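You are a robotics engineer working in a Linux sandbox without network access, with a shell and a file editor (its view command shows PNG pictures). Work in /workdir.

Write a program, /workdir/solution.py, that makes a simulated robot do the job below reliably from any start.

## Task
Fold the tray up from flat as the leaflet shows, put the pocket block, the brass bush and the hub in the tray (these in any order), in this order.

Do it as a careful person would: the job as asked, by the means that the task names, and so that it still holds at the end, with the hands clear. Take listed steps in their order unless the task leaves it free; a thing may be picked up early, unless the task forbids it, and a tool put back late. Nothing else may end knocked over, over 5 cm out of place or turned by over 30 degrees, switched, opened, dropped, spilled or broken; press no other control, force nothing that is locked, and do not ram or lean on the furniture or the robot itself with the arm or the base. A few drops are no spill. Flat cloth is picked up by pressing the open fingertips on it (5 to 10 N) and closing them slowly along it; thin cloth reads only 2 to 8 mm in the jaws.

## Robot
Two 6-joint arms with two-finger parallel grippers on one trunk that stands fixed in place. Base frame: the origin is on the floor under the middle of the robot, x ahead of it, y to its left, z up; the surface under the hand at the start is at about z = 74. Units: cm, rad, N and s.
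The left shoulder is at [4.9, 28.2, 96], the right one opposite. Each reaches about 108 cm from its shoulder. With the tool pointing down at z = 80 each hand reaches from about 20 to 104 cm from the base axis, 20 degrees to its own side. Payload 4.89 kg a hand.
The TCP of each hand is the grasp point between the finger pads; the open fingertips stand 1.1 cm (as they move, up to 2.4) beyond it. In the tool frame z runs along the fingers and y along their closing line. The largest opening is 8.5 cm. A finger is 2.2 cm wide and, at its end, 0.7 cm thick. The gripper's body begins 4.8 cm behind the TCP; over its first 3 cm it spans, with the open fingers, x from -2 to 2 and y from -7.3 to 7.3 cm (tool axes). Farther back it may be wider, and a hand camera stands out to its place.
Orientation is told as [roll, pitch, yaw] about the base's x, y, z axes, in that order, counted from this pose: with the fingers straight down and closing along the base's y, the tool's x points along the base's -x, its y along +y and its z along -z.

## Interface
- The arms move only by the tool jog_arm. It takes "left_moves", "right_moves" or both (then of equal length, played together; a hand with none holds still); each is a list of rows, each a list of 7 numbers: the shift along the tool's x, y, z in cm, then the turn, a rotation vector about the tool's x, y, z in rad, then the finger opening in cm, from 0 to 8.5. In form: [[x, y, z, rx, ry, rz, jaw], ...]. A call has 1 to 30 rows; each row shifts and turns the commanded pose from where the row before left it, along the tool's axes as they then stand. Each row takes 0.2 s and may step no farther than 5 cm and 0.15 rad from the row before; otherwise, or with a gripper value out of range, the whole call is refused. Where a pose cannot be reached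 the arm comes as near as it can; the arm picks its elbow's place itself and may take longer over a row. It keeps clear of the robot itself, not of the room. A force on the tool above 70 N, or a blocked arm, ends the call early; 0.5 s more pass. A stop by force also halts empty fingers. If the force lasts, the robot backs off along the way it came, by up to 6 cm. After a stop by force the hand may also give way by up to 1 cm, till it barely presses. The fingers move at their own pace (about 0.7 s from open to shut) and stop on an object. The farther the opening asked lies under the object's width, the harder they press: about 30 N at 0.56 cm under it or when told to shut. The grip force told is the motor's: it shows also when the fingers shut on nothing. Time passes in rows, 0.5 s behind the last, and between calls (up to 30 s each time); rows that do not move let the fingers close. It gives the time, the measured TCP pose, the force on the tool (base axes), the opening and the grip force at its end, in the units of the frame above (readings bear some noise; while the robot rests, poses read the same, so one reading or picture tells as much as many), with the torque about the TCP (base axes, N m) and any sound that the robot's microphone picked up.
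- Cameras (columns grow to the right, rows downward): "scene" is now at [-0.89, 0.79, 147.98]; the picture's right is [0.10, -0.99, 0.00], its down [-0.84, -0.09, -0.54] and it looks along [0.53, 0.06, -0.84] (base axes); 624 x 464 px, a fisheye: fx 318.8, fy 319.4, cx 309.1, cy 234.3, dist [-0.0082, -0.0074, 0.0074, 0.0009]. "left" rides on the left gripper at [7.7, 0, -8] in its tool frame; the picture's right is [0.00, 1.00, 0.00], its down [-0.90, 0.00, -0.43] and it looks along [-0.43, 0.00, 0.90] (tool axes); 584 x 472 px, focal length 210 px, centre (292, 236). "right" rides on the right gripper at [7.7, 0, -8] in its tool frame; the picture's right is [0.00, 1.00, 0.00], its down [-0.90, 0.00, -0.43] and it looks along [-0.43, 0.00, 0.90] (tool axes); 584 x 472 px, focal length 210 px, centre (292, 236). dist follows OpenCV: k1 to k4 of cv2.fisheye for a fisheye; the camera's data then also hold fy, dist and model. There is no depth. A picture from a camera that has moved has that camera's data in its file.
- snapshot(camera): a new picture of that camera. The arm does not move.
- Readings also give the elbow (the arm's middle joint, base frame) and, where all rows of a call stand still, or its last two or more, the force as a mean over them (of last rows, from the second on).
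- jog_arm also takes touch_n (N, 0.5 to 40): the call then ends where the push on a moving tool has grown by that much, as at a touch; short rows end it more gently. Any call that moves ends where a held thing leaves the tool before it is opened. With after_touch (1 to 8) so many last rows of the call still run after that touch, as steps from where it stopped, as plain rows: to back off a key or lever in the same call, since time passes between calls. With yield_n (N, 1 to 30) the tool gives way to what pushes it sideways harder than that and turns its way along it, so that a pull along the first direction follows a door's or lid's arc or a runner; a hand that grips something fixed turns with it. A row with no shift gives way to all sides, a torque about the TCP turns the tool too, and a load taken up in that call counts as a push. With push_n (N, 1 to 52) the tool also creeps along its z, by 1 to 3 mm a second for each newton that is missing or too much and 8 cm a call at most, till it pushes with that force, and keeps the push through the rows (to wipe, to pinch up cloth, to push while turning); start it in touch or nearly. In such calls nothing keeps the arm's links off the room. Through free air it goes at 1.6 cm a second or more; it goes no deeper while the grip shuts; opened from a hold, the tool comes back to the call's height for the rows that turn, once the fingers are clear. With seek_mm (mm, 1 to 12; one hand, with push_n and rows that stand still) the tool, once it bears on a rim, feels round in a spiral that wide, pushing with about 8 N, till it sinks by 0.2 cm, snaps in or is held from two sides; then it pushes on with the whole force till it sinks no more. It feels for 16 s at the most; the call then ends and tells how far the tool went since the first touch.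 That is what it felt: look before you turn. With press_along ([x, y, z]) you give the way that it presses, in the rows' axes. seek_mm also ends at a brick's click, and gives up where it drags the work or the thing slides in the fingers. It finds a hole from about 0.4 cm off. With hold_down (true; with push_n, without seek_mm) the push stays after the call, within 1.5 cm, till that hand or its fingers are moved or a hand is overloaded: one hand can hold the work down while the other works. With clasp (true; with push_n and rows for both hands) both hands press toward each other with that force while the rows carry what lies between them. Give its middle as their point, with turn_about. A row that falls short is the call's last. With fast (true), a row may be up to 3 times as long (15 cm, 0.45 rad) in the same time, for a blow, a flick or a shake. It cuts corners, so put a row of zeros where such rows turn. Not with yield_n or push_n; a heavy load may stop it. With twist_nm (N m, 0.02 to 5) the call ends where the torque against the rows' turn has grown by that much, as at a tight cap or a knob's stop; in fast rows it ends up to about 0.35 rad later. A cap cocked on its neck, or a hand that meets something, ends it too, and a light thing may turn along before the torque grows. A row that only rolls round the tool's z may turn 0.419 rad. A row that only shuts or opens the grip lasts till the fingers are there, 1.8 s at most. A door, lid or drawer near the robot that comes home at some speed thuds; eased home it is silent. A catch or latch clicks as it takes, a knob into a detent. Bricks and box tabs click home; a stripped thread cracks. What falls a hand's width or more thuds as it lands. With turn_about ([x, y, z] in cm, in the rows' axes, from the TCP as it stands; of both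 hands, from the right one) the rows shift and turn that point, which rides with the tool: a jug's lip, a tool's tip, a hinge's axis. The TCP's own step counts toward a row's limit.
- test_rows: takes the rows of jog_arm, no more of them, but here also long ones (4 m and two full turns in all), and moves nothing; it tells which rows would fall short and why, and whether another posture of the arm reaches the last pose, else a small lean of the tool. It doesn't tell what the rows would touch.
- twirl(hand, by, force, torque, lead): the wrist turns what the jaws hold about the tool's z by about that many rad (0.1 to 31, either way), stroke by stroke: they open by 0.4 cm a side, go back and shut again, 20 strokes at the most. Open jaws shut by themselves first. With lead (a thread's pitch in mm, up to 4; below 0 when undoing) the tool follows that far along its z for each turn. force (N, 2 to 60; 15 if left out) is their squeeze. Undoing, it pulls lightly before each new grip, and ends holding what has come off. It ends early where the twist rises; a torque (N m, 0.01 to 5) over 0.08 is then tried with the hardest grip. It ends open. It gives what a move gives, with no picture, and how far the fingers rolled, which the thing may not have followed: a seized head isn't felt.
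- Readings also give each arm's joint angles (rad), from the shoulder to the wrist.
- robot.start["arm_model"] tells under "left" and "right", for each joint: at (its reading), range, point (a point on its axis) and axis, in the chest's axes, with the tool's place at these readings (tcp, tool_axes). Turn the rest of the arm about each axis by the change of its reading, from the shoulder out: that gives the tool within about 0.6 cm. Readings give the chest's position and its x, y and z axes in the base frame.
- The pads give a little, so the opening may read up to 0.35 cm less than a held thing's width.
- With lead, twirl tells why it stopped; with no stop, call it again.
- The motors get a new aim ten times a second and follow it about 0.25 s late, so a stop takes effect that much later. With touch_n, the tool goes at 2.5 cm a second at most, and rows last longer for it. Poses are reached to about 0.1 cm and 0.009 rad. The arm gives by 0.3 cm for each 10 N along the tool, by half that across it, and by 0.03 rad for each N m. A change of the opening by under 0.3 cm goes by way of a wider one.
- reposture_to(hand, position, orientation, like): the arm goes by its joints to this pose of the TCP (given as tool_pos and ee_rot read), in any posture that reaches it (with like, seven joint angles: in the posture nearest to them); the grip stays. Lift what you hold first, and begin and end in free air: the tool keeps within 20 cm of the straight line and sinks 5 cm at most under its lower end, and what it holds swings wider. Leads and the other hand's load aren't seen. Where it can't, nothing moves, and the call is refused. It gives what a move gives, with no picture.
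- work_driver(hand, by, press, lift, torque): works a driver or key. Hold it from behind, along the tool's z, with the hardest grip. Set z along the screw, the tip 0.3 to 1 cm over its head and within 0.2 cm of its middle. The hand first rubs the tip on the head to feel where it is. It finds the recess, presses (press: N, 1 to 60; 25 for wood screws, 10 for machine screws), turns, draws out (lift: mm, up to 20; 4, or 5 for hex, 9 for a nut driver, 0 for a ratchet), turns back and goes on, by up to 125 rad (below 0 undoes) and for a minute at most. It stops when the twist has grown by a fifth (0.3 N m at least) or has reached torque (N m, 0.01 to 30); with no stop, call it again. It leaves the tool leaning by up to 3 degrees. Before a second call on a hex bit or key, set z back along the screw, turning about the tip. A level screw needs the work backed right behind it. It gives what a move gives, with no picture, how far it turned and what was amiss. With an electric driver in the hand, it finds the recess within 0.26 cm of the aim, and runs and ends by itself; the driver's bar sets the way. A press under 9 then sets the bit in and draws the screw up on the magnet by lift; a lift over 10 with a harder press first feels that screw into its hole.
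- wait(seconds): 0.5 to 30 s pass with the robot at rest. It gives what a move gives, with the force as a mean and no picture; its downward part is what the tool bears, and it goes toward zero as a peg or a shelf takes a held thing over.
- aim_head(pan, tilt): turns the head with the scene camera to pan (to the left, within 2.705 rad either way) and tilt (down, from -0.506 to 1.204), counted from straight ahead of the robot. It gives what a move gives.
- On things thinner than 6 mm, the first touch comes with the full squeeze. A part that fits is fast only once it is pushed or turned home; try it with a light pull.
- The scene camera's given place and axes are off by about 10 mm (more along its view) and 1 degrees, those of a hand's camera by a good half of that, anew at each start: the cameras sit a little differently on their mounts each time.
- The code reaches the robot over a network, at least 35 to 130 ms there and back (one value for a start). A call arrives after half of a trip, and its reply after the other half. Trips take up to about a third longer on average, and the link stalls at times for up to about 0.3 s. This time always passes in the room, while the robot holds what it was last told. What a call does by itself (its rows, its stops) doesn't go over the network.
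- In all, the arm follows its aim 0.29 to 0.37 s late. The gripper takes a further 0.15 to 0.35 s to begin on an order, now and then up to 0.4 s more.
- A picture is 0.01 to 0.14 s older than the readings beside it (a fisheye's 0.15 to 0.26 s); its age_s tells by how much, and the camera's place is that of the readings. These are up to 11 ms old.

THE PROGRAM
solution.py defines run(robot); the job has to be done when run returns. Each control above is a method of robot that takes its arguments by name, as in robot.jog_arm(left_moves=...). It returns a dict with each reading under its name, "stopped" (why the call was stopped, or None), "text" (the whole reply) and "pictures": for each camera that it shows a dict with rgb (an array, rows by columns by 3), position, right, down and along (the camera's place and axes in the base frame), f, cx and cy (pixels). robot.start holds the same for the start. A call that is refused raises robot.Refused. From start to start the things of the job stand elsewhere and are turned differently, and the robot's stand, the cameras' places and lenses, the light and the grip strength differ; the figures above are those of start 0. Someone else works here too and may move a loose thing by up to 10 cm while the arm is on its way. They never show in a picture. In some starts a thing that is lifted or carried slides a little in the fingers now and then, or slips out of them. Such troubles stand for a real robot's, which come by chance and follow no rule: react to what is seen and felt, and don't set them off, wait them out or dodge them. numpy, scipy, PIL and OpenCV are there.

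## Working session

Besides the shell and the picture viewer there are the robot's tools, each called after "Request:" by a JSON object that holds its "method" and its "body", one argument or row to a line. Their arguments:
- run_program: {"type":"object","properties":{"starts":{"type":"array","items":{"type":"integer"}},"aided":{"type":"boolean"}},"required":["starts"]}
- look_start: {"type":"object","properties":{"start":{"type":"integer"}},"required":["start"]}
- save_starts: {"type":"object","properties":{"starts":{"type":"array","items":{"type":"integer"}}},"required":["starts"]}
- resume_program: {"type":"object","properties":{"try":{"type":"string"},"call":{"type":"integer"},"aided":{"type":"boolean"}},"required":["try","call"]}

Start 0 reads:
time: 0.0
left_tool_pos: [61.92, 23.97, 99.84]
left_ee_rot: [0.0, 0.0, 0.0]
left_ft_force: [-0.1, 0.0, 0.1]
left_moment: [-0.05, 0.01, 0.0]
left_width: 8.54
left_gripper_force: 0.3
left_joint angles: [0.082, 0.244, 0.0, 1.669, 1.915, 1.571, 0.082]
left_elbow: [16.2, 40.58, 137.52]
right_tool_pos: [65.09, -22.67, 97.87]
right_ee_rot: [0.0, 0.0, 0.0]
right_ft_force: [-0.6, 0.4, 0.3]
right_moment: [-0.02, 0.05, 0.0]
right_width: 8.53
right_gripper_force: 0.2
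right_joint angles: [0.099, 0.339, 0.0, 1.599, 1.937, 1.571, 0.099]
right_elbow: [20.21, -39.83, 136.2]
chest position: [-0.01, 0.01, 96.0]
chest axes: [[1.0, 0.0, 0.0], [0.0, 1.0, 0.0], [0.0, 0.0, 1.0]]
head pan, tilt: [0.103, 1.004]
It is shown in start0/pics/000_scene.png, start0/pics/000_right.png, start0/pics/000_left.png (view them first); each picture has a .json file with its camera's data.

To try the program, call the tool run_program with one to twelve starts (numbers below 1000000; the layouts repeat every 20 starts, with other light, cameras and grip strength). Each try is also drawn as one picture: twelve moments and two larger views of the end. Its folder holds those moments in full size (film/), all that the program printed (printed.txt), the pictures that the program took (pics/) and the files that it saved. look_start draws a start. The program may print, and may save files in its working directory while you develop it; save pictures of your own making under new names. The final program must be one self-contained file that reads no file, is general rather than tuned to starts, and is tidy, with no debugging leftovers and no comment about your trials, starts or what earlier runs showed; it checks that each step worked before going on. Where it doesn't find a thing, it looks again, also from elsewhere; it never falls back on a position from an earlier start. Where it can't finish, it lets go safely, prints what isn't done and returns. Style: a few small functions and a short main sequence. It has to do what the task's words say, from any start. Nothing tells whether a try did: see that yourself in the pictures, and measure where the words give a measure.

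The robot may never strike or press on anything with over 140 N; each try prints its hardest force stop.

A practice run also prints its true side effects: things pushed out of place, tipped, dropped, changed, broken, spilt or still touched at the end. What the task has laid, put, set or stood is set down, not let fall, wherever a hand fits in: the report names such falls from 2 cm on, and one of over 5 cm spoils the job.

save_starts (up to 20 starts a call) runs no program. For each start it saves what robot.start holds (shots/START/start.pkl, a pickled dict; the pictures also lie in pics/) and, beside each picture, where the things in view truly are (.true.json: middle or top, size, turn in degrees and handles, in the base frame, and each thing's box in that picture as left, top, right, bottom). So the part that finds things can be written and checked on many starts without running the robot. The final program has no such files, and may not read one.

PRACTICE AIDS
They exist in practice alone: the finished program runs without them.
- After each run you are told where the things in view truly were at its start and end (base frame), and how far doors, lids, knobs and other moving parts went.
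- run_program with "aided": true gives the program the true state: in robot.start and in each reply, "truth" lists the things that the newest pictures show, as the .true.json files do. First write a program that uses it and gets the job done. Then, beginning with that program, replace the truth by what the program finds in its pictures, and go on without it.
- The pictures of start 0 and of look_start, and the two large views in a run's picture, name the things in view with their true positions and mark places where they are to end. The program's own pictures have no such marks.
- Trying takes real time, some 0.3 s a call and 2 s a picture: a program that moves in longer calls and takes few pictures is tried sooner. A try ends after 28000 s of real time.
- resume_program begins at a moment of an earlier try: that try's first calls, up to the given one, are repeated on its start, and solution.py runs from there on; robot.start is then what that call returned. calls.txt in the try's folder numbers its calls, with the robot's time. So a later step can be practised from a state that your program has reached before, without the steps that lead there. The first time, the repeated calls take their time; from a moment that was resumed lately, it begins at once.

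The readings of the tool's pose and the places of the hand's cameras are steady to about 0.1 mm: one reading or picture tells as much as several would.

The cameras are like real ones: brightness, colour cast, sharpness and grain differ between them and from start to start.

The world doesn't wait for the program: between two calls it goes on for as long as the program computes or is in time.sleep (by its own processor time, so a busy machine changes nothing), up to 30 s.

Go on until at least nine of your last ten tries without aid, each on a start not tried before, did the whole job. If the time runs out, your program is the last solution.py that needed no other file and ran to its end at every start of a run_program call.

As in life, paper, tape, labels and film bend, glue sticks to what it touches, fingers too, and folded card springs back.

```bash
cd /workdir; ls -laR . | head -50; cat start0/pics/*.json; nproc; free -g; python3 --version
```

```text
.:
total 16
drwxr-xr-x  4 agent agent 4096 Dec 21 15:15 .
drwxr-xr-x 22 root  root  4096 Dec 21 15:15 ..
drwxr-xr-x  2 agent agent 4096 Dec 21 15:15 pics
drwxr-xr-x  3 agent agent 4096 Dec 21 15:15 start0

./pics:
total 8
drwxr-xr-x 2 agent agent 4096 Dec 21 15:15 .
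drwxr-xr-x 4 agent agent 4096 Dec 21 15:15 ..

./start0:
total 12
drwxr-xr-x 3 agent agent 4096 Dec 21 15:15 .
drwxr-xr-x 4 agent agent 4096 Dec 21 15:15 ..
drwxr-xr-x 2 agent agent 4096 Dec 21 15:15 pics

./start0/pics:
total 1036
drwxr-xr-x 2 agent agent   4096 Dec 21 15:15 .
drwxr-xr-x 3 agent agent   4096 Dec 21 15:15 ..
-rw-r--r-- 1 agent agent    194 Jan  1  1970 000_left.json
-rw-r--r-- 1 agent agent 330470 Jan  1  1970 000_left.png
-rw-r--r-- 1 agent agent    196 Jan  1  1970 000_right.json
-rw-r--r-- 1 agent agent 337500 Jan  1  1970 000_right.png
-rw-r--r-- 1 agent agent    271 Jan  1  1970 000_scene.json
-rw-r--r-- 1 agent agent 365527 Jan  1  1970 000_scene.png
{"position": [54.26, 23.98, 107.84], "right": [0.0026, 1.0, -0.0001], "down": [0.9024, -0.0023, 0.4309], "along": [0.4309, -0.0012, -0.9024], "f": 210.3, "cx": 292.0, "cy": 236.0, "age_s": 0.02}{"position": [57.39, -22.79, 105.84], "right": [0.0029, 1.0, -0.0002], "down": [0.9025, -0.0025, 0.4307], "along": [0.4307, -0.0014, -0.9025], "f": 210.3, "cx": 292.0, "cy": 236.0, "age_s": 0.025}{"position": [-0.89, 0.79, 147.98], "right": [0.1027, -0.9947, 0.0], "down": [-0.839, -0.0866, -0.5372], "along": [0.5343, 0.0551, -0.8435], "f": 318.8, "cx": 309.1, "cy": 234.3, "fy": 319.4, "dist": [-0.0082, -0.0074, 0.0074, 0.0009], "model": "fisheye", "age_s": 0.242}2
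               total        used        free      shared  buff/cache   available
Mem:               3           0           3           0           0           3
Swap:              0           0           0
Python 3.13.15
```

View /workdir/start0/pics/000_scene.png

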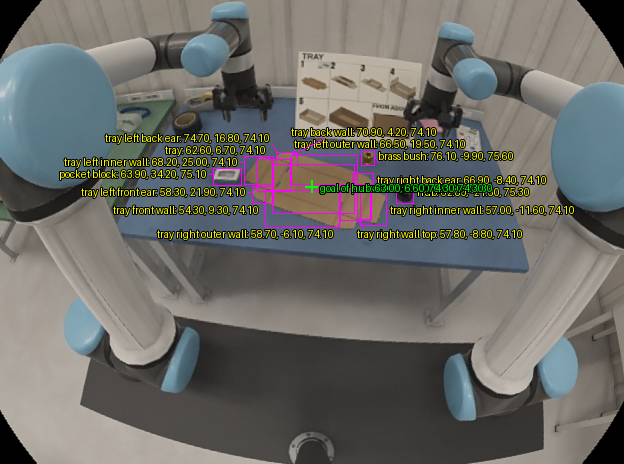

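View /workdir/start0/pics/000_right.png

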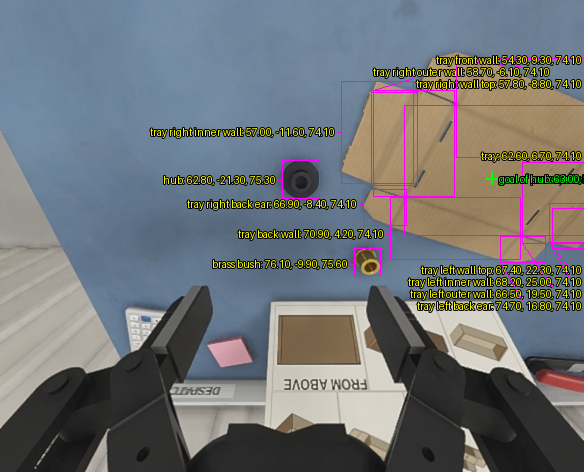

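View /workdir/start0/pics/000_left.png

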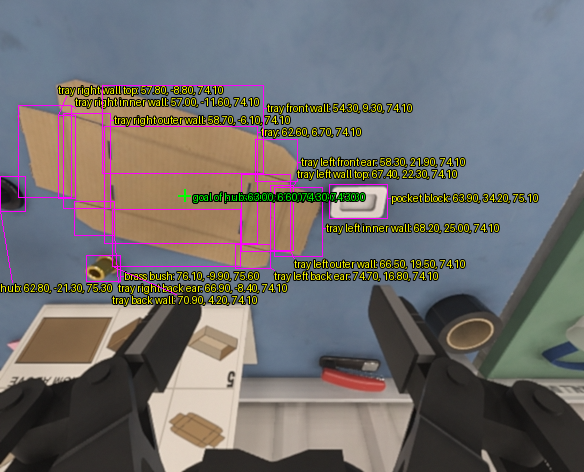

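Request:
{"method": "save_starts", "body": {
  "starts": [0,1,2,3,4,5,6,7,8,9,10,11,12,13,14,15,16,17,18,19]
}}

```text
shots/0: start.pkl, pics/000_scene.true.json, pics/000_right.true.json, pics/000_left.true.json
shots/1: start.pkl, pics/000_scene.true.json, pics/000_right.true.json, pics/000_left.true.json
shots/2: start.pkl, pics/000_scene.true.json, pics/000_right.true.json, pics/000_left.true.json
shots/3: start.pkl, pics/000_scene.true.json, pics/000_right.true.json, pics/000_left.true.json
shots/4: start.pkl, pics/000_scene.true.json, pics/000_right.true.json, pics/000_left.true.json
shots/5: start.pkl, pics/000_scene.true.json, pics/000_right.true.json, pics/000_left.true.json
shots/6: start.pkl, pics/000_scene.true.json, pics/000_right.true.json, pics/000_left.true.json
shots/7: start.pkl, pics/000_scene.true.json, pics/000_right.true.json, pics/000_left.true.json
shots/8: start.pkl, pics/000_scene.true.json, pics/000_right.true.json, pics/000_left.true.json
shots/9: start.pkl, pics/000_scene.true.json, pics/000_right.true.json, pics/000_left.true.json
shots/10: start.pkl, pics/000_scene.true.json, pics/000_right.true.json, pics/000_left.true.json
shots/11: start.pkl, pics/000_scene.true.json, pics/000_right.true.json, pics/000_left.true.json
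shots/12: start.pkl, pics/000_scene.true.json, pics/000_right.true.json, pics/000_left.true.json
shots/13: start.pkl, pics/000_scene.true.json, pics/000_right.true.json, pics/000_left.true.json
shots/14: start.pkl, pics/000_scene.true.json, pics/000_right.true.json, pics/000_left.true.json
shots/15: start.pkl, pics/000_scene.true.json, pics/000_right.true.json, pics/000_left.true.json
shots/16: start.pkl, pics/000_scene.true.json, pics/000_right.true.json, pics/000_left.true.json
shots/17: start.pkl, pics/000_scene.true.json, pics/000_right.true.json, pics/000_left.true.json
shots/18: start.pkl, pics/000_scene.true.json, pics/000_right.true.json, pics/000_left.true.json
shots/19: start.pkl, pics/000_scene.true.json, pics/000_right.true.json, pics/000_left.true.json
```

```bash
cd /workdir; ls shots/0 shots/0/pics; cat shots/0/pics/000_scene.true.json; echo; python3 -c "
import pickle
d=pickle.load(open('shots/0/start.pkl','rb'))
for k,v in d.items():
    if k=='pictures':
        for c,p in v.items():
            print(c,{a:(b if a!='rgb' else b.shape) for a,b in p.items()})
    else: print(k,':',v)
"; pip list 2>/dev/null
```

```text
shots/0:
pics
start.pkl

shots/0/pics:
000_left.json
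000_left.png
000_left.true.json
000_right.json
000_right.png
000_right.true.json
000_scene.json
000_scene.png
000_scene.true.json
{"time_s": 0.0, "things": [{"name": "tray", "centre": [62.6, 6.7, 74.1], "size": [21.6, 12.3, 0.3], "yaw": -107.0, "tilt": 0, "foot_top_z": [74.0, 74.3], "box": [272, 164, 354, 213]}, {"name": "pocket block", "centre": [63.9, 34.2, 75.1], "size": [8.0, 4.8, 2.2], "yaw": -90.0, "tilt": 0, "foot_top_z": [74.0, 76.2], "box": [213, 168, 241, 185]}, {"name": "tray inside", "top": [63.0, 6.6, 74.3], "size": [17.2, 9.6], "yaw": -107.0}, {"name": "brass bush", "centre": [76.1, -9.9, 75.6], "size": [3.8, 3.8, 3.2], "yaw": 118.0, "tilt": 0, "foot_top_z": [74.0, 77.2], "box": [361, 151, 374, 165]}, {"name": "hub", "centre": [62.8, -21.3, 75.3], "size": [5.4, 5.4, 2.6], "yaw": 105.0, "tilt": 0, "foot_top_z": [74.0, 76.6], "box": [396, 186, 413, 203]}, {"name": "tray left front ear", "centre": [58.3, 21.9, 74.1], "handles": [[59.3, 23.9, 74.1]], "moves": "turns", "axis": [0.96, -0.29, 0.0], "pivot": [57.3, 19.3, 74.1], "now": 0.0, "shut_open": [90.0, 0.0], "box": [252, 186, 273, 203]}, {"name": "tray left wall top", "centre": [67.4, 22.3, 74.1], "moves": "turns", "axis": [0.96, -0.29, 0.0], "pivot": [67.3, 22.0, 74.1], "now": 0.0, "shut_open": [90.0, 0.0]}, {"name": "tray left inner wall", "centre": [68.2, 25.0, 74.1], "handles": [[68.7, 26.6, 74.1]], "moves": "turns", "axis": [0.96, -0.29, 0.0], "pivot": [67.5, 22.6, 74.1], "now": 0.0, "shut_open": [90.0, 0.0], "box": [244, 156, 273, 184]}, {"name": "tray left outer wall", "centre": [66.5, 19.5, 74.1], "moves": "turns", "axis": [0.96, -0.29, 0.0], "pivot": [65.8, 17.1, 74.1], "now": 0.0, "shut_open": [90.0, 0.0], "box": [257, 159, 290, 191]}, {"name": "tray right inner wall", "centre": [57.0, -11.6, 74.1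], "handles": [[56.5, -13.2, 74.1]], "moves": "turns", "axis": [-0.96, 0.29, 0.0], "pivot": [57.7, -9.2, 74.1], "now": 0.0, "shut_open": [90.0, 0.0], "box": [360, 189, 386, 225]}, {"name": "tray right back ear", "centre": [66.9, -8.4, 74.1], "handles": [[65.9, -10.4, 74.1]], "moves": "turns", "axis": [-0.96, 0.29, 0.0], "pivot": [67.9, -5.9, 74.1], "now": 0.0, "shut_open": [90.0, 0.0], "box": [352, 173, 373, 188]}, {"name": "tray right wall top", "centre": [57.8, -8.8, 74.1], "moves": "turns", "axis": [-0.96, 0.29, 0.0], "pivot": [57.9, -8.5, 74.1], "now": 0.0, "shut_open": [90.0, 0.0], "box": [357, 189, 371, 219]}, {"name": "tray left back ear", "centre": [74.7, 16.8, 74.1], "handles": [[74.9, 19.1, 74.1]], "moves": "turns", "axis": [0.96, -0.29, 0.0], "pivot": [74.1, 14.2, 74.1], "now": 0.0, "shut_open": [90.0, 0.0], "box": [276, 152, 297, 164]}, {"name": "tray right outer wall", "centre": [58.7, -6.1, 74.1], "moves": "turns", "axis": [-0.96, 0.29, 0.0], "pivot": [59.4, -3.6, 74.1], "now": 0.0, "shut_open": [90.0, 0.0], "box": [340, 184, 370, 220]}, {"name": "tray front wall", "centre": [54.3, 9.3, 74.1], "moves": "turns", "axis": [0.29, 0.96, 0.0], "pivot": [56.7, 8.5, 74.1], "now": 0.0, "shut_open": [90.0, 0.0], "box": [265, 190, 339, 227]}, {"name": "tray back wall", "centre": [70.9, 4.2, 74.1], "moves": "turns", "axis": [-0.29, -0.96, 0.0], "pivot": [68.5, 4.9, 74.1], "now": 0.0, "shut_open": [90.0, 0.0], "box": [291, 155, 357, 184]}]}
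stopped : None
text : time: 0.0
left_tool_pos: [61.92, 23.97, 99.84]
left_ee_rot: [0.0, 0.0, 0.0]
left_ft_force: [-0.1, 0.0, 0.1]
left_moment: [-0.05, 0.01, 0.0]
left_width: 8.54
left_gripper_force: 0.3
left_joint angles: [0.082, 0.244, 0.0, 1.669, 1.915, 1.571, 0.082]
left_elbow: [16.2, 40.58, 137.52]
right_tool_pos: [65.09, -22.67, 97.87]
right_ee_rot: [0.0, 0.0, 0.0]
right_ft_force: [-0.6, 0.4, 0.3]
right_moment: [-0.02, 0.05, 0.0]
right_width: 8.53
right_gripper_force: 0.2
right_joint angles: [0.099, 0.339, 0.0, 1.599, 1.937, 1.571, 0.099]
right_elbow: [20.21, -39.83, 136.2]
chest position: [-0.01, 0.01, 96.0]
chest axes: [[1.0, 0.0, 0.0], [0.0, 1.0, 0.0], [0.0, 0.0, 1.0]]
head pan, tilt: [0.103, 1.004]
time : 0.0
left_tool_pos : [61.92, 23.97, 99.84]
left_ee_rot : [0.0, 0.0, 0.0]
left_ft_force : [-0.1, 0.0, 0.1]
left_moment : [-0.05, 0.01, 0.0]
left_width : 8.54
left_gripper_force : 0.3
left_joint angles : [0.082, 0.244, 0.0, 1.669, 1.915, 1.571, 0.082]
left_elbow : [16.2, 40.58, 137.52]
right_tool_pos : [65.09, -22.67, 97.87]
right_ee_rot : [0.0, 0.0, 0.0]
right_ft_force : [-0.6, 0.4, 0.3]
right_moment : [-0.02, 0.05, 0.0]
right_width : 8.53
right_gripper_force : 0.2
right_joint angles : [0.099, 0.339, 0.0, 1.599, 1.937, 1.571, 0.099]
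right_elbow : [20.21, -39.83, 136.2]
chest position : [-0.01, 0.01, 96.0]
chest axes : [[1.0, 0.0, 0.0], [0.0, 1.0, 0.0], [0.0, 0.0, 1.0]]
head pan, tilt : [0.103, 1.004]
scene {'position': array([ -0.89,   0.79, 147.98]), 'right': array([ 0.1027, -0.9947,  0.    ]), 'down': array([-0.839 , -0.0866, -0.5372]), 'along': array([ 0.5343,  0.0551, -0.8435]), 'f': 318.8, 'cx': 309.1, 'cy': 234.3, 'fy': 319.4, 'dist': array([-0.0082, -0.0074,  0.0074,  0.0009]), 'model': 'fisheye', 'age_s': 0.242, 'rgb': (464, 624, 3)}
right {'position': array([ 57.39, -22.79, 105.84]), 'right': array([ 2.9e-03,  1.0e+00, -2.0e-04]), 'down': array([ 0.9025, -0.0025,  0.4307]), 'along': array([ 0.4307, -0.0014, -0.9025]), 'f': 210.3, 'cx': 292.0, 'cy': 236.0, 'age_s': 0.025, 'rgb': (472, 584, 3)}
left {'position': array([ 54.26,  23.98, 107.84]), 'right': array([ 2.6e-03,  1.0e+00, -1.0e-04]), 'down': array([ 0.9024, -0.0023,  0.4309]), 'along': array([ 0.4309, -0.0012, -0.9024]), 'f': 210.3, 'cx': 292.0, 'cy': 236.0, 'age_s': 0.02, 'rgb': (472, 584, 3)}
arm_model : {'left': {'at': [0.08168, 0.24452, 0.0, 1.66941, 1.91393, 1.5708, 0.08168], 'range': [[-2.96706, 2.96706], [-1.65806, 1.95477], [0.0, 0.0], [0.03491, 2.86234], [-1.15192, 4.76475], [-2.96706, 2.96706], [-3.05433, 3.05433]], 'point': [[6.0, 42.0, 0.0], [4.88, 28.25, 0.0], [4.88, 28.25, 0.0], [16.2, 40.46, 41.24], [52.99, 37.45, 28.05], [51.96, 24.8, 28.05], [61.92, 23.98, 18.05]], 'axis': [[0.0, 0.0, -1.0], [0.0815, 0.9967, 0.0], [0.0, 0.0, 0.0], [0.0815, 0.9967, 0.0], [-0.0815, -0.9967, 0.0], [0.9967, -0.0815, 0.0], [0.0, 0.0, 1.0]], 'slides': [False, False, False, False, False, False, False], 'tcp': [61.92, 23.98, 3.84], 'tool_axes': [[-1.0, 0.0, 0.0], [0.0, 1.0, 0.0], [0.0, 0.0, -1.0]]}, 'right': {'at': [0.09879, 0.3379, 0.0, 1.5989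, 1.93679, 1.57062, 0.09879], 'range': [[-2.96706, 2.96706], [-1.65806, 1.95477], [0.0, 0.0], [0.03491, 2.86234], [-1.15192, 4.76475], [-2.96706, 2.96706], [-3.05433, 3.05433]], 'point': [[6.0, -42.0, 0.0], [4.64, -28.27, 0.0], [4.64, -28.27, 0.0], [19.95, -39.92, 40.1], [56.38, -36.31, 26.07], [55.13, -23.67, 26.07], [65.08, -22.68, 16.07]], 'axis': [[0.0, 0.0, 1.0], [-0.0985, 0.9951, 0.0], [0.0, 0.0, 0.0], [-0.0985, 0.9951, 0.0], [0.0985, -0.9951, 0.0], [-0.9951, -0.0985, 0.0], [0.0, 0.0001, -1.0]], 'slides': [False, False, False, False, False, False, False], 'tcp': [65.08, -22.68, 1.86], 'tool_axes': [[-1.0, 0.0002, 0.0], [0.0002, 1.0, 0.0001], [0.0, 0.0001, -1.0]]}}
```

```bash
cd /workdir; mkdir -p mine; python3 -c "
import pickle,numpy as np,cv2
ims=[]
for s in range(20):
    d=pickle.load(open(f'shots/{s}/start.pkl','rb'))
    im=d['pictures']['scene']['rgb'][20:300,110:530].copy()
    cv2.putText(im,str(s),(5,25),0,0.9,(255,255,0),2)
    ims.append(im)
M=np.vstack([np.hstack(ims[i*4:i*4+4]) for i in range(5)])
cv2.imwrite('mine/all_scene.png',M[:,:,::-1])
d=pickle.load(open('shots/0/start.pkl','rb'))
im=d['pictures']['scene']['rgb'][40:240,200:440]
cv2.imwrite('mine/s0.png',cv2.resize(im,None,fx=5,fy=5,interpolation=cv2.INTER_CUBIC)[:,:,::-1])
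"
```

```text
(no output)
```

View /workdir/mine/all_scene.png

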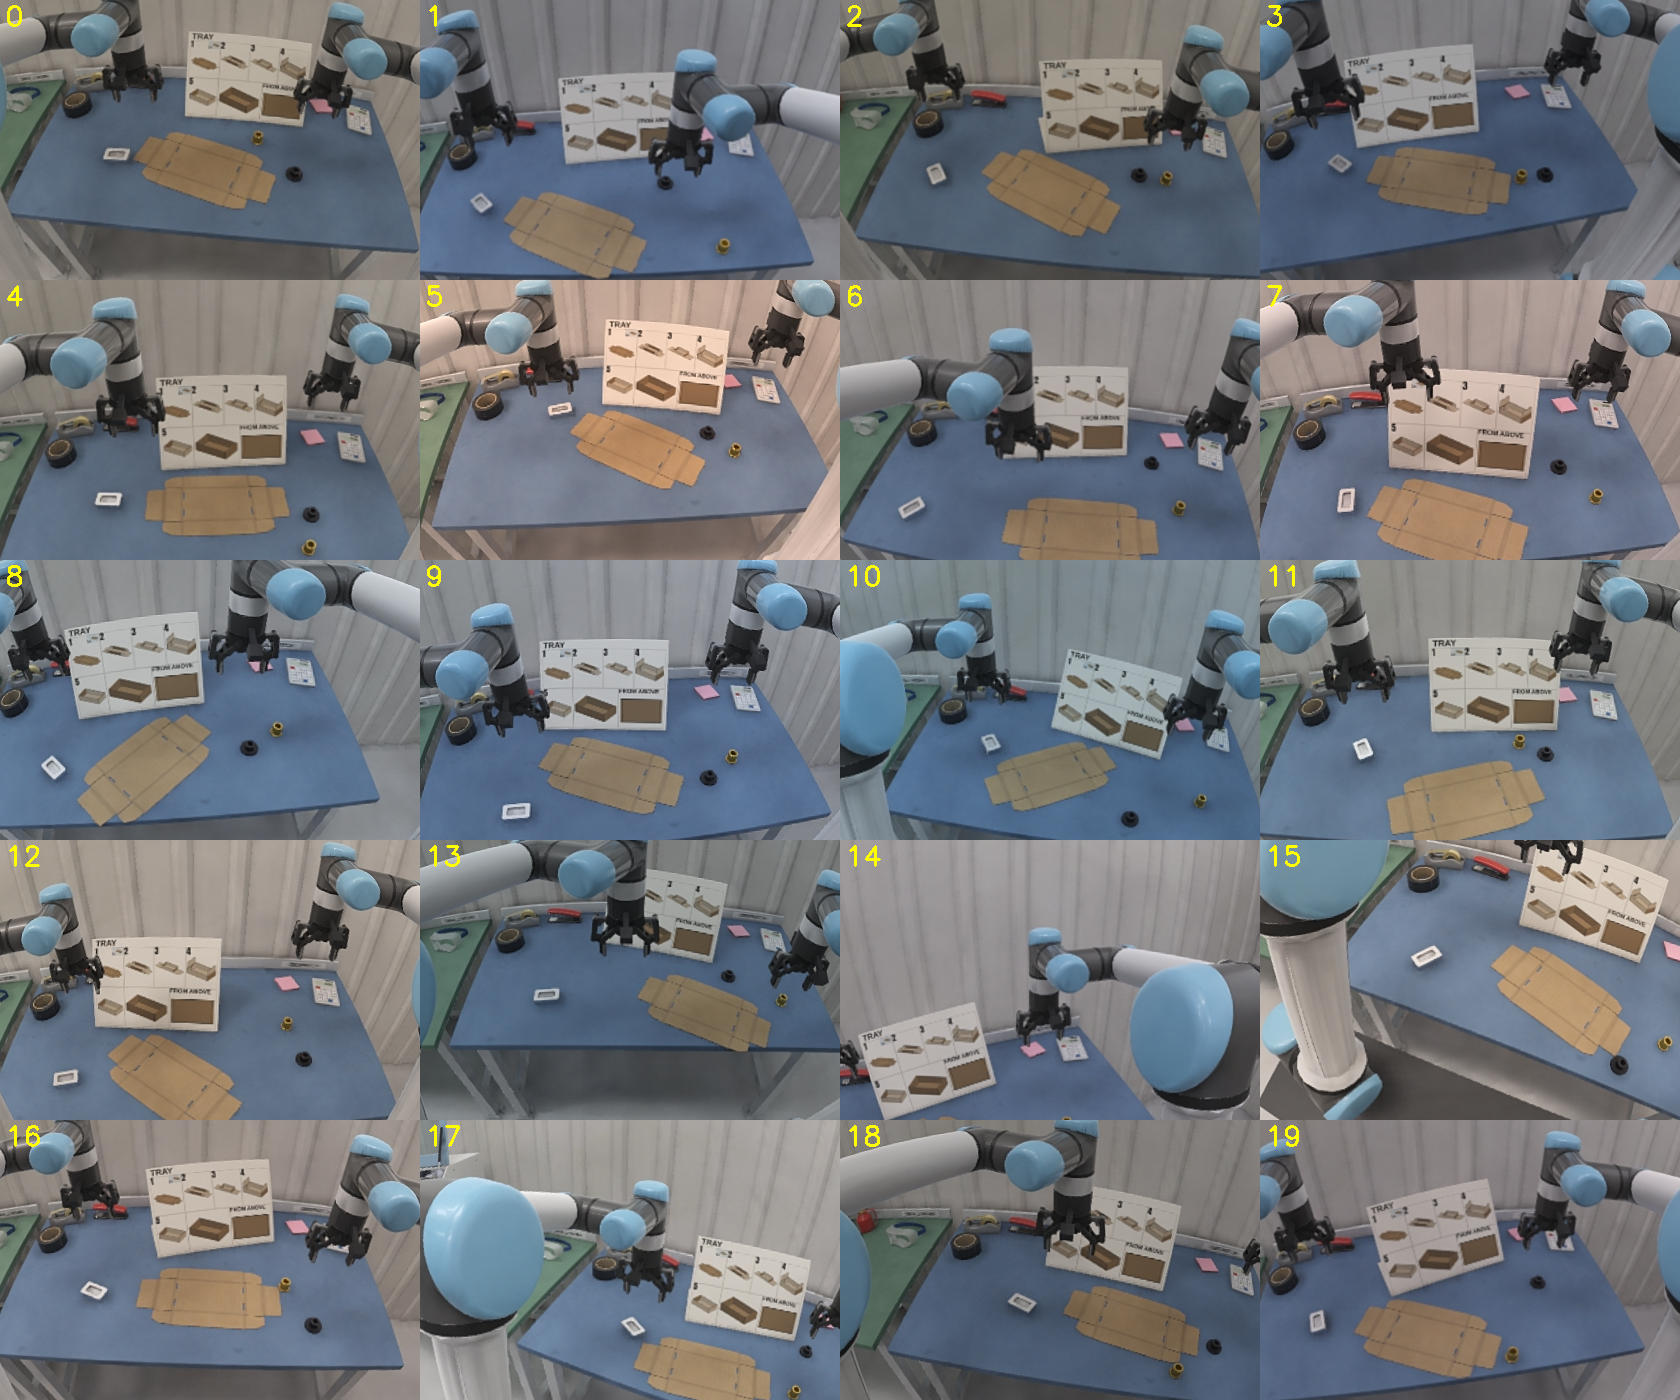

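View /workdir/mine/s0.png

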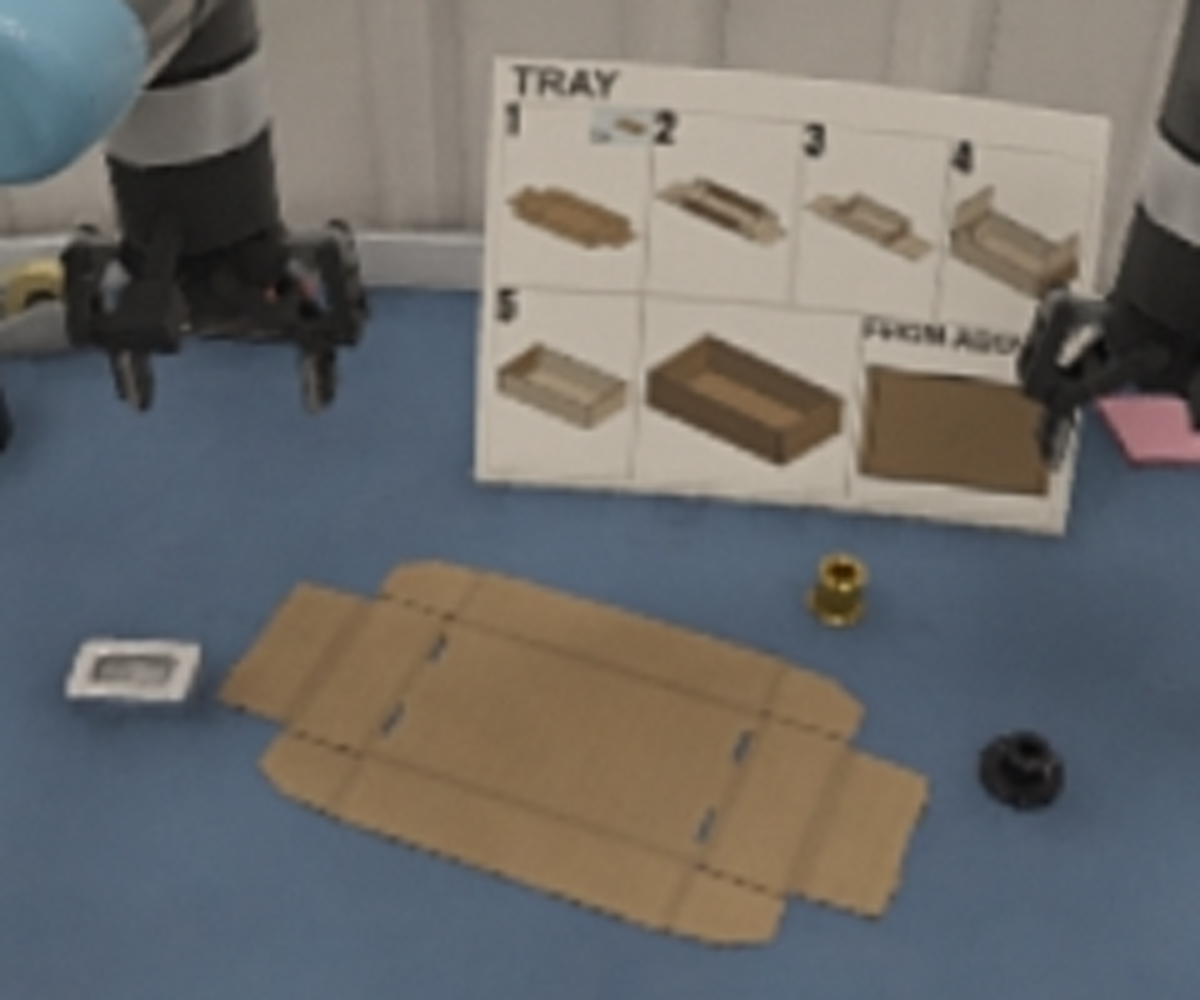

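```bash
cd /workdir; cat > truth_tab.py <<'E'
import json,pickle,numpy as np
for s in range(20):
    T={}
    for c in ('scene','left','right'):
        for t in json.load(open(f'shots/{s}/pics/000_{c}.true.json'))['things']:
            T.setdefault(t['name'],t)
    d=pickle.load(open(f'shots/{s}/start.pkl','rb'))
    tr=T['tray']
    print(s,'tray',tr['centre'],tr['size'],tr['yaw'],tr['foot_top_z'],'L',d['left_tool_pos'],d['left_ee_rot'],'R',d['right_tool_pos'],d['right_ee_rot'],d['head pan, tilt'],d['chest position'])
    print('    ',[(n,T[n]['centre'],T[n]['size'],T[n]['yaw']) for n in ('pocket block','brass bush','hub') if n in T])
    c=np.array(tr['centre']);a=np.radians(tr['yaw']);R=np.array([[np.cos(a),-np.sin(a),0],[np.sin(a),np.cos(a),0],[0,0,1]])
    if s<4:
      for n,t in sorted(T.items()):
        if 'pivot' in t:
            print('        ',n,'c',np.round((t['centre']-c)@R,1),'piv',np.round((t['pivot']-c)@R,1),'ax',np.round(np.array(t['axis'])@R,2), 'h',[np.round((h-c)@R,1) for h in np.array(t.get('handles',[]))],t['now'],t['shut_open'])
    print('    others',[n for n in T if not n.startswith('tray') and n not in ('pocket block','brass bush','hub')], T.get('tray inside'))
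E
python3 truth_tab.py
```

```text
0 tray [62.6, 6.7, 74.1] [21.6, 12.3, 0.3] -107.0 [74.0, 74.3] L [61.92, 23.97, 99.84] [0.0, 0.0, 0.0] R [65.09, -22.67, 97.87] [0.0, 0.0, 0.0] [0.103, 1.004] [-0.01, 0.01, 96.0]
     [('pocket block', [63.9, 34.2, 75.1], [8.0, 4.8, 2.2], -90.0), ('brass bush', [76.1, -9.9, 75.6], [3.8, 3.8, 3.2], 118.0), ('hub', [62.8, -21.3, 75.3], [5.4, 5.4, 2.6], 105.0)]
         tray back wall c [-0.   8.7  0. ] piv [-0.   6.2  0. ] ax [1. 0. 0.] h [] 0.0 [90.0, 0.0]
         tray front wall c [-0.1 -8.7  0. ] piv [ 0.  -6.2  0. ] ax [-1. -0.  0.] h [] 0.0 [90.0, 0.0]
         tray left back ear c [-13.2   8.6   0. ] piv [-10.5   8.8   0. ] ax [-0.  1.  0.] h [array([-15.5,   8.1,   0. ])] 0.0 [90.0, 0.0]
         tray left front ear c [-13.3  -8.6   0. ] piv [-10.5  -8.8   0. ] ax [-0.  1.  0.] h [array([-15.5,  -8.2,   0. ])] 0.0 [90.0, 0.0]
         tray left inner wall c [-19.1   0.    0. ] piv [-16.6   0.    0. ] ax [-0.  1.  0.] h [array([-20.8,   0. ,   0. ])] 0.0 [90.0, 0.0]
         tray left outer wall c [-13.4  -0.    0. ] piv [-10.9   0.    0. ] ax [-0.  1.  0.] h [] 0.0 [90.0, 0.0]
         tray left wall top c [-16.3   0.    0. ] piv [-16.   0.   0.] ax [-0.  1.  0.] h [] 0.0 [90.0, 0.0]
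         tray right back ear c [13.2  8.5  0. ] piv [10.5  8.8  0. ] ax [ 0. -1.  0.] h [array([15.4,  8.2,  0. ])] 0.0 [90.0, 0.0]
         tray right inner wall c [19.1 -0.   0. ] piv [16.6 -0.   0. ] ax [ 0. -1.  0.] h [array([20.8, -0. ,  0. ])] 0.0 [90.0, 0.0]
         tray right outer wall c [13.4  0.   0. ] piv [10.8 -0.   0. ] ax [ 0. -1.  0.] h [] 0.0 [90.0, 0.0]
         tray right wall top c [16.2 -0.1  0. ] piv [15.9 -0.1  0. ] ax [ 0. -1.  0.] h [] 0.0 [90.0, 0.0]
    others [] {'name': 'tray inside', 'top': [63.0, 6.6, 74.3], 'size': [17.2, 9.6], 'yaw': -107.0}
1 tray [54.4, 12.5, 74.1] [21.6, 12.3, 0.3] 65.0 [74.0, 74.3] L [54.51, 27.74, 107.87] [0.0, 0.0, 0.0] R [53.9, -15.35, 97.54] [0.0, 0.0, 0.0] [-0.033, 0.899] [-0.01, 0.01, 96.0]
     [('pocket block', [64.8, 43.0, 75.1], [8.0, 4.8, 2.2], 46.0), ('brass bush', [46.6, -31.1, 75.6], [3.8, 3.8, 3.2], 125.0), ('hub', [72.8, -17.4, 75.3], [5.4, 5.4, 2.6], -170.0)]
         tray back wall c [0.1 8.8 0. ] piv [0.1 6.2 0. ] ax [ 1.   -0.01  0.  ] h [] 0.0 [90.0, 0.0]
         tray front wall c [-0.1 -8.6  0. ] piv [-0.  -6.1  0. ] ax [-1.    0.01  0.  ] h [] 0.0 [90.0, 0.0]
         tray left back ear c [-13.1   8.7   0. ] piv [-10.4   8.9   0. ] ax [0.01 1.   0.  ] h [array([-15.3,   8.3,   0. ])] 0.0 [90.0, 0.0]
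         tray left front ear c [-13.3  -8.5   0. ] piv [-10.5  -8.7   0. ] ax [0.01 1.   0.  ] h [array([-15.4,  -8.1,   0. ])] 0.0 [90.0, 0.0]
         tray left inner wall c [-19.1   0.2   0. ] piv [-16.6   0.1   0. ] ax [0.01 1.   0.  ] h [array([-20.8,   0.1,   0. ])] 0.0 [90.0, 0.0]
         tray left outer wall c [-13.4   0.1   0. ] piv [-10.9   0.1   0. ] ax [0.01 1.   0.  ] h [] 0.0 [90.0, 0.0]
         tray left wall top c [-16.3   0.1   0. ] piv [-15.9   0.1   0. ] ax [0.01 1.   0.  ] h [] 0.0 [90.0, 0.0]
         tray right back ear c [13.2  8.6  0. ] piv [10.6  8.8  0. ] ax [-0.01 -1.    0.  ] h [array([15.5,  8.1,  0. ])] 0.0 [90.0, 0.0]
         tray right inner wall c [19.1 -0.   0. ] piv [16.7 -0.1  0. ] ax [-0.01 -1.    0.  ] h [array([20.9, -0.1,  0. ])] 0.0 [90.0, 0.0]
         tray right outer wall c [13.5 -0.   0. ] piv [10.8 -0.   0. ] ax [-0.01 -1.    0.  ] h [] 0.0 [90.0, 0.0]
         tray right wall top c [16.3  0.   0. ] piv [15.9 -0.1  0. ] ax [-0.01 -1.    0.  ] h [] 0.0 [90.0, 0.0]
    others [] {'name': 'tray inside', 'top': [54.0, 12.7, 74.3], 'size': [17.2, 9.6], 'yaw': 65.0}
2 tray [58.9, 5.1, 74.1] [21.6, 12.3, 0.3] -115.0 [74.0, 74.3] L [61.7, 33.53, 104.27] [0.0, 0.0, 0.0] R [56.15, -24.04, 99.63] [0.0, 0.0, 0.0] [0.11, 0.981] [0.02, 0.0, 96.01]
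     [('pocket block', [59.9, 41.1, 75.1], [8.0, 4.8, 2.2], 36.0), ('brass bush', [66.8, -32.2, 75.6], [3.8, 3.8, 3.2], 154.0), ('hub', [67.7, -23.2, 75.3], [5.4, 5.4, 2.6], 56.0)]
         tray back wall c [0.  8.7 0. ] piv [-0.   6.2  0. ] ax [1. 0. 0.] h [] 0.0 [90.0, 0.0]
         tray left back ear c [-13.2   8.6   0. ] piv [-10.5   8.8   0. ] ax [-0.  1.  0.] h [array([-15.4,   8.2,   0. ])] 0.0 [90.0, 0.0]
         tray left front ear c [-13.2  -8.6   0. ] piv [-10.5  -8.8   0. ] ax [-0.  1.  0.] h [array([-15.5,  -8.2,   0. ])] 0.0 [90.0, 0.0]
         tray left inner wall c [-19.1   0.    0. ] piv [-16.6  -0.    0. ] ax [-0.  1.  0.] h [array([-20.8,  -0. ,   0. ])] 0.0 [90.0, 0.0]
         tray left outer wall c [-13.5   0.    0. ] piv [-10.8   0.    0. ] ax [-0.  1.  0.] h [] 0.0 [90.0, 0.0]
         tray left wall top c [-16.3  -0.    0. ] piv [-16.   -0.1   0. ] ax [-0.  1.  0.] h [] 0.0 [90.0, 0.0]
         tray right back ear c [13.2  8.6  0. ] piv [10.5  8.8  0. ] ax [ 0. -1.  0.] h [array([15.4,  8.2,  0. ])] 0.0 [90.0, 0.0]
         tray right front ear c [13.2 -8.6  0. ] piv [10.5 -8.8  0. ] ax [ 0. -1.  0.] h [array([15.4, -8.2,  0. ])] 0.0 [90.0, 0.0]
         tray right inner wall c [19.1 -0.   0. ] piv [16.6 -0.   0. ] ax [ 0. -1.  0.] h [array([20.8,  0. ,  0. ])] 0.0 [90.0, 0.0]
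         tray right outer wall c [13.4 -0.1  0. ] piv [10.8 -0.   0. ] ax [ 0. -1.  0.] h [] 0.0 [90.0, 0.0]
         tray right wall top c [16.2 -0.   0. ] piv [15.9  0.   0. ] ax [ 0. -1.  0.] h [] 0.0 [90.0, 0.0]
    others [] {'name': 'tray inside', 'top': [59.3, 4.9, 74.3], 'size': [17.2, 9.6], 'yaw': -115.0}
3 tray [61.4, -7.9, 74.1] [21.6, 12.3, 0.3] -113.0 [74.0, 74.3] L [54.34, 13.77, 107.74] [0.0, 0.0, 0.0] R [61.4, -42.81, 105.52] [0.0, 0.0, 0.0] [-0.183, 0.99] [0.0, 0.0, 96.0]
     [('pocket block', [72.9, 22.6, 75.1], [8.0, 4.8, 2.2], 42.0), ('brass bush', [56.0, -32.4, 75.6], [3.8, 3.8, 3.2], -64.0), ('hub', [56.2, -40.6, 75.3], [5.4, 5.4, 2.6], -20.0)]
         tray front wall c [ 0.1 -8.7  0. ] piv [ 0.1 -6.1  0. ] ax [-1.   -0.01  0.  ] h [] 0.0 [90.0, 0.0]
         tray left back ear c [-13.3   8.5   0. ] piv [-10.5   8.7   0. ] ax [-0.01  1.    0.  ] h [array([-15.5,   8.1,   0. ])] 0.0 [90.0, 0.0]
         tray left front ear c [-13.1  -8.7   0. ] piv [-10.4  -8.9   0. ] ax [-0.01  1.    0.  ] h [array([-15.4,  -8.3,   0. ])] 0.0 [90.0, 0.0]
         tray left inner wall c [-19.1  -0.2   0. ] piv [-16.6  -0.1   0. ] ax [-0.01  1.    0.  ] h [array([-20.8,  -0.1,   0. ])] 0.0 [90.0, 0.0]
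         tray left outer wall c [-13.3  -0.1   0. ] piv [-10.8  -0.1   0. ] ax [-0.01  1.    0.  ] h [] 0.0 [90.0, 0.0]
         tray left wall top c [-16.2  -0.2   0. ] piv [-15.9  -0.1   0. ] ax [-0.01  1.    0.  ] h [] 0.0 [90.0, 0.0]
         tray right back ear c [13.2  8.6  0. ] piv [10.5  8.9  0. ] ax [ 0.01 -1.    0.  ] h [array([15.4,  8.3,  0. ])] 0.0 [90.0, 0.0]
         tray right front ear c [13.3 -8.5  0. ] piv [10.5 -8.7  0. ] ax [ 0.01 -1.    0.  ] h [array([15.6, -8.1,  0. ])] 0.0 [90.0, 0.0]
         tray right inner wall c [19.2  0.1  0. ] piv [16.7  0.1  0. ] ax [ 0.01 -1.    0.  ] h [array([20.9,  0.2,  0. ])] 0.0 [90.0, 0.0]
         tray right outer wall c [13.4  0.1  0. ] piv [10.8  0.   0. ] ax [ 0.01 -1.    0.  ] h [] 0.0 [90.0, 0.0]
         tray right wall top c [16.4  0.1  0. ] piv [15.9  0.1  0. ] ax [ 0.01 -1.    0.  ] h [] 0.0 [90.0, 0.0]
    others [] {'name': 'tray inside', 'top': [61.8, -8.1, 74.3], 'size': [17.2, 9.6], 'yaw': -113.0}
4 tray [58.2, -3.7, 74.1] [21.6, 12.3, 0.3] -88.0 [74.0, 74.3] L [53.71, 16.02, 106.03] [0.0, 0.0, 0.002] R [66.15, -31.82, 105.82] [0.0, 0.0, 0.0] [0.019, 0.885] [0.01, 0.0, 96.01]
     [('pocket block', [58.0, 29.7, 75.1], [8.0, 4.8, 2.2], -92.0), ('brass bush', [41.9, -29.2, 75.6], [3.8, 3.8, 3.2], 44.0), ('hub', [53.8, -32.4, 75.3], [5.4, 5.4, 2.6], -133.0)]
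    others [] {'name': 'tray inside', 'top': [58.6, -3.7, 74.3], 'size': [17.2, 9.6], 'yaw': -88.0}
5 tray [66.0, -9.9, 74.1] [21.6, 12.3, 0.3] -123.0 [74.0, 74.3] L [64.48, 12.41, 98.72] [0.0, 0.0, 0.0] R [64.35, -43.88, 108.2] [0.0, 0.0, 0.0] [-0.063, 0.988] [0.0, 0.0, 95.99]
     [('pocket block', [83.4, 14.9, 75.1], [8.0, 4.8, 2.2], 101.0), ('brass bush', [61.9, -41.4, 75.6], [3.8, 3.8, 3.2], -86.0), ('hub', [70.4, -34.2, 75.3], [5.4, 5.4, 2.6], 157.0)]
    others [] {'name': 'tray inside', 'top': [66.4, -10.1, 74.3], 'size': [17.2, 9.6], 'yaw': -123.0}
6 tray [50.4, 0.0, 74.1] [21.6, 12.3, 0.3] 93.0 [74.0, 74.3] L [53.51, 16.7, 97.81] [0.0, 0.0, 0.0] R [55.66, -26.49, 105.38] [0.0, 0.0, 0.0] [0.157, 0.869] [-0.01, -0.02, 96.02]
     [('pocket block', [49.6, 51.3, 75.1], [8.0, 4.8, 2.2], -44.0), ('brass bush', [61.7, -29.1, 75.6], [3.8, 3.8, 3.2], -80.0), ('hub', [80.9, -21.8, 75.3], [5.4, 5.4, 2.6], 52.0)]
    others [] {'name': 'tray inside', 'top': [50.0, 0.0, 74.3], 'size': [17.2, 9.6], 'yaw': 93.0}
7 tray [42.3, 0.5, 74.1] [21.6, 12.3, 0.3] -112.0 [74.0, 74.3] L [55.56, 7.35, 105.98] [0.0, 0.0, 0.0] R [55.36, -35.59, 105.5] [0.0, 0.0, 0.0] [-0.04, 0.962] [-0.0, 0.01, 96.01]
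     [('pocket block', [49.9, 28.8, 75.1], [8.0, 4.8, 2.2], -177.0), ('brass bush', [47.1, -43.9, 75.6], [3.8, 3.8, 3.2], 144.0), ('hub', [59.5, -35.1, 75.3], [5.4, 5.4, 2.6], 20.0)]
    others [] {'name': 'tray inside', 'top': [42.7, 0.4, 74.3], 'size': [17.2, 9.6], 'yaw': -112.0}
8 tray [52.4, 10.8, 74.1] [21.6, 12.3, 0.3] 132.0 [74.0, 74.3] L [60.0, 32.13, 104.59] [0.0, 0.0, 0.0] R [54.39, -13.66, 105.24] [0.0, 0.0, 0.0] [-0.075, 0.986] [0.0, -0.01, 96.0]
     [('pocket block', [52.6, 39.0, 75.1], [8.0, 4.8, 2.2], -135.0), ('brass bush', [61.4, -29.1, 75.6], [3.8, 3.8, 3.2], -129.0), ('hub', [55.6, -19.4, 75.3], [5.4, 5.4, 2.6], 159.0)]
    others [] {'name': 'tray inside', 'top': [52.1, 10.5, 74.3], 'size': [17.2, 9.6], 'yaw': 132.0}
9 tray [59.4, -4.3, 74.1] [21.6, 12.3, 0.3] -116.0 [74.0, 74.3] L [53.73, 15.94, 99.36] [0.0, 0.0, 0.0] R [56.28, -33.81, 107.62] [0.0, 0.0, 0.0] [-0.11, 0.904] [0.0, -0.0, 96.0]
     [('pocket block', [47.1, 22.7, 75.1], [8.0, 4.8, 2.2], 91.0), ('brass bush', [60.0, -43.4, 75.6], [3.8, 3.8, 3.2], -60.0), ('hub', [53.3, -33.5, 75.3], [5.4, 5.4, 2.6], 101.0)]
    others [] {'name': 'tray inside', 'top': [59.8, -4.4, 74.3], 'size': [17.2, 9.6], 'yaw': -116.0}
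10 tray [69.3, 9.2, 74.1] [21.6, 12.3, 0.3] 121.0 [74.0, 74.3] L [69.34, 28.73, 101.25] [0.0, 0.0, 0.0] R [58.03, -23.9, 106.79] [0.0, 0.0, 0.0] [0.166, 0.836] [0.01, -0.01, 96.01]
     [('pocket block', [78.5, 32.4, 75.1], [8.0, 4.8, 2.2], -145.0), ('brass bush', [64.3, -40.7, 75.6], [3.8, 3.8, 3.2], 171.0), ('hub', [54.8, -16.4, 75.3], [5.4, 5.4, 2.6], 42.0)]
    others [] {'name': 'tray inside', 'top': [68.9, 9.0, 74.3], 'size': [17.2, 9.6], 'yaw': 121.0}
11 tray [48.0, -2.9, 74.1] [21.6, 12.3, 0.3] 105.0 [74.0, 74.3] L [52.6, 19.4, 107.0] [0.0, 0.0, 0.0] R [63.78, -28.75, 107.63] [0.0, 0.0, 0.0] [-0.009, 0.909] [-0.02, 0.0, 95.99]
     [('pocket block', [65.2, 29.4, 75.1], [8.0, 4.8, 2.2], 28.0), ('brass bush', [68.8, -19.7, 75.6], [3.8, 3.8, 3.2], -12.0), ('hub', [64.7, -27.8, 75.3], [5.4, 5.4, 2.6], -60.0)]
    others [] {'name': 'tray inside', 'top': [47.7, -3.0, 74.3], 'size': [17.2, 9.6], 'yaw': 105.0}
12 tray [51.5, 8.2, 74.1] [21.6, 12.3, 0.3] -128.0 [74.0, 74.3] L [64.93, 31.61, 98.51] [0.0, 0.0, 0.0] R [65.06, -31.11, 107.62] [0.0, -0.002, 0.0] [-0.03, 0.894] [0.01, 0.01, 95.99]
     [('pocket block', [50.7, 40.1, 75.1], [8.0, 4.8, 2.2], 101.0), ('brass bush', [71.8, -30.7, 75.6], [3.8, 3.8, 3.2], -61.0), ('hub', [57.1, -33.4, 75.3], [5.4, 5.4, 2.6], -18.0)]
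    others ['duct tape', 'stapler arm', 'stapler'] {'name': 'tray inside', 'top': [51.8, 8.0, 74.3], 'size': [17.2, 9.6], 'yaw': -128.0}
13 tray [63.9, -27.5, 74.1] [21.6, 12.3, 0.3] -116.0 [74.0, 74.3] L [56.03, -1.36, 102.54] [0.0, 0.0, 0.0] R [49.85, -41.34, 100.55] [0.0, 0.0, 0.0] [0.003, 0.988] [-0.01, -0.01, 96.01]
     [('pocket block', [68.1, 22.8, 75.1], [8.0, 4.8, 2.2], -86.0), ('brass bush', [68.9, -56.3, 75.6], [3.8, 3.8, 3.2], -178.0), ('hub', [79.9, -38.6, 75.3], [5.4, 5.4, 2.6], 92.0)]
    others [] {'name': 'tray inside', 'top': [64.2, -27.7, 74.3], 'size': [17.2, 9.6], 'yaw': -116.0}
14 tray [57.1, 0.2, 74.1] [21.6, 12.3, 0.3] 44.0 [74.0, 74.3] L [68.12, 28.04, 103.75] [0.0, 0.0, 0.0] R [67.36, -28.2, 102.76] [0.0, 0.0, 0.0] [-0.346, 0.66] [-0.0, 0.0, 95.99]
     [('pocket block', [60.4, 33.7, 75.1], [8.0, 4.8, 2.2], 7.0), ('brass bush', [58.6, -32.9, 75.6], [3.8, 3.8, 3.2], -86.0), ('hub', [60.8, -22.6, 75.3], [5.4, 5.4, 2.6], -22.0)]
    others [] {'name': 'tray inside', 'top': [56.8, 0.5, 74.3], 'size': [17.2, 9.6], 'yaw': 44.0}
15 tray [50.4, -5.1, 74.1] [21.6, 12.3, 0.3] 73.0 [74.0, 74.3] L [59.95, 9.77, 107.46] [0.0, 0.0, 0.0] R [59.48, -41.47, 105.09] [0.0, -0.001, 0.0] [0.403, 1.201] [0.0, 0.0, 96.0]
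     [('pocket block', [46.2, 35.0, 75.1], [8.0, 4.8, 2.2], -34.0), ('brass bush', [49.0, -38.9, 75.6], [3.8, 3.8, 3.2], 106.0), ('hub', [36.7, -25.8, 75.3], [5.4, 5.4, 2.6], 20.0)]
    others [] {'name': 'tray inside', 'top': [50.0, -5.0, 74.3], 'size': [17.2, 9.6], 'yaw': 73.0}
16 tray [62.9, -1.8, 74.1] [21.6, 12.3, 0.3] -92.0 [74.0, 74.3] L [66.7, 28.75, 101.86] [0.0, 0.0, 0.0] R [52.84, -28.86, 101.43] [0.0, 0.0, 0.0] [0.031, 0.995] [-0.0, 0.01, 95.99]
     [('pocket block', [62.9, 33.8, 75.1], [8.0, 4.8, 2.2], -114.0), ('brass bush', [67.7, -25.5, 75.6], [3.8, 3.8, 3.2], 92.0), ('hub', [53.2, -32.5, 75.3], [5.4, 5.4, 2.6], -36.0)]
    others [] {'name': 'tray inside', 'top': [63.3, -1.9, 74.3], 'size': [17.2, 9.6], 'yaw': -92.0}
17 tray [64.4, 2.4, 74.1] [21.6, 12.3, 0.3] 96.0 [74.0, 74.3] L [62.34, 23.77, 98.42] [0.0, 0.0, 0.0] R [64.15, -26.32, 100.83] [0.0, 0.0, 0.0] [0.417, 0.771] [-0.02, 0.01, 96.0]
     [('pocket block', [71.7, 29.7, 75.1], [8.0, 4.8, 2.2], 55.0), ('brass bush', [66.2, -27.2, 75.6], [3.8, 3.8, 3.2], -104.0), ('hub', [87.6, -31.8, 75.3], [5.4, 5.4, 2.6], 17.0)]
    others [] {'name': 'tray inside', 'top': [64.0, 2.4, 74.3], 'size': [17.2, 9.6], 'yaw': 96.0}
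18 tray [64.5, -14.9, 74.1] [21.6, 12.3, 0.3] 78.0 [74.0, 74.3] L [55.68, 6.35, 105.13] [0.0, 0.0, 0.0] R [63.81, -45.09, 102.33] [0.0, 0.0, 0.0] [0.19, 0.922] [0.01, 0.01, 95.99]
     [('pocket block', [64.0, 20.3, 75.1], [8.0, 4.8, 2.2], 67.0), ('brass bush', [47.9, -27.3, 75.6], [3.8, 3.8, 3.2], 162.0), ('hub', [59.2, -41.4, 75.3], [5.4, 5.4, 2.6], 136.0)]
    others [] {'name': 'tray inside', 'top': [64.1, -14.8, 74.3], 'size': [17.2, 9.6], 'yaw': 78.0}
19 tray [56.0, 0.9, 74.1] [21.6, 12.3, 0.3] -116.0 [74.0, 74.3] L [62.83, 26.46, 104.02] [0.0, 0.0, 0.002] R [60.59, -32.05, 100.13] [0.0, 0.0, 0.0] [-0.173, 0.923] [0.0, 0.0, 95.99]
     [('pocket block', [65.7, 35.1, 75.1], [8.0, 4.8, 2.2], 12.0), ('brass bush', [44.4, -22.2, 75.6], [3.8, 3.8, 3.2], -158.0), ('hub', [71.7, -38.8, 75.3], [5.4, 5.4, 2.6], 158.0)]
    others [] {'name': 'tray inside', 'top': [56.3, 0.7, 74.3], 'size': [17.2, 9.6], 'yaw': -116.0}
```

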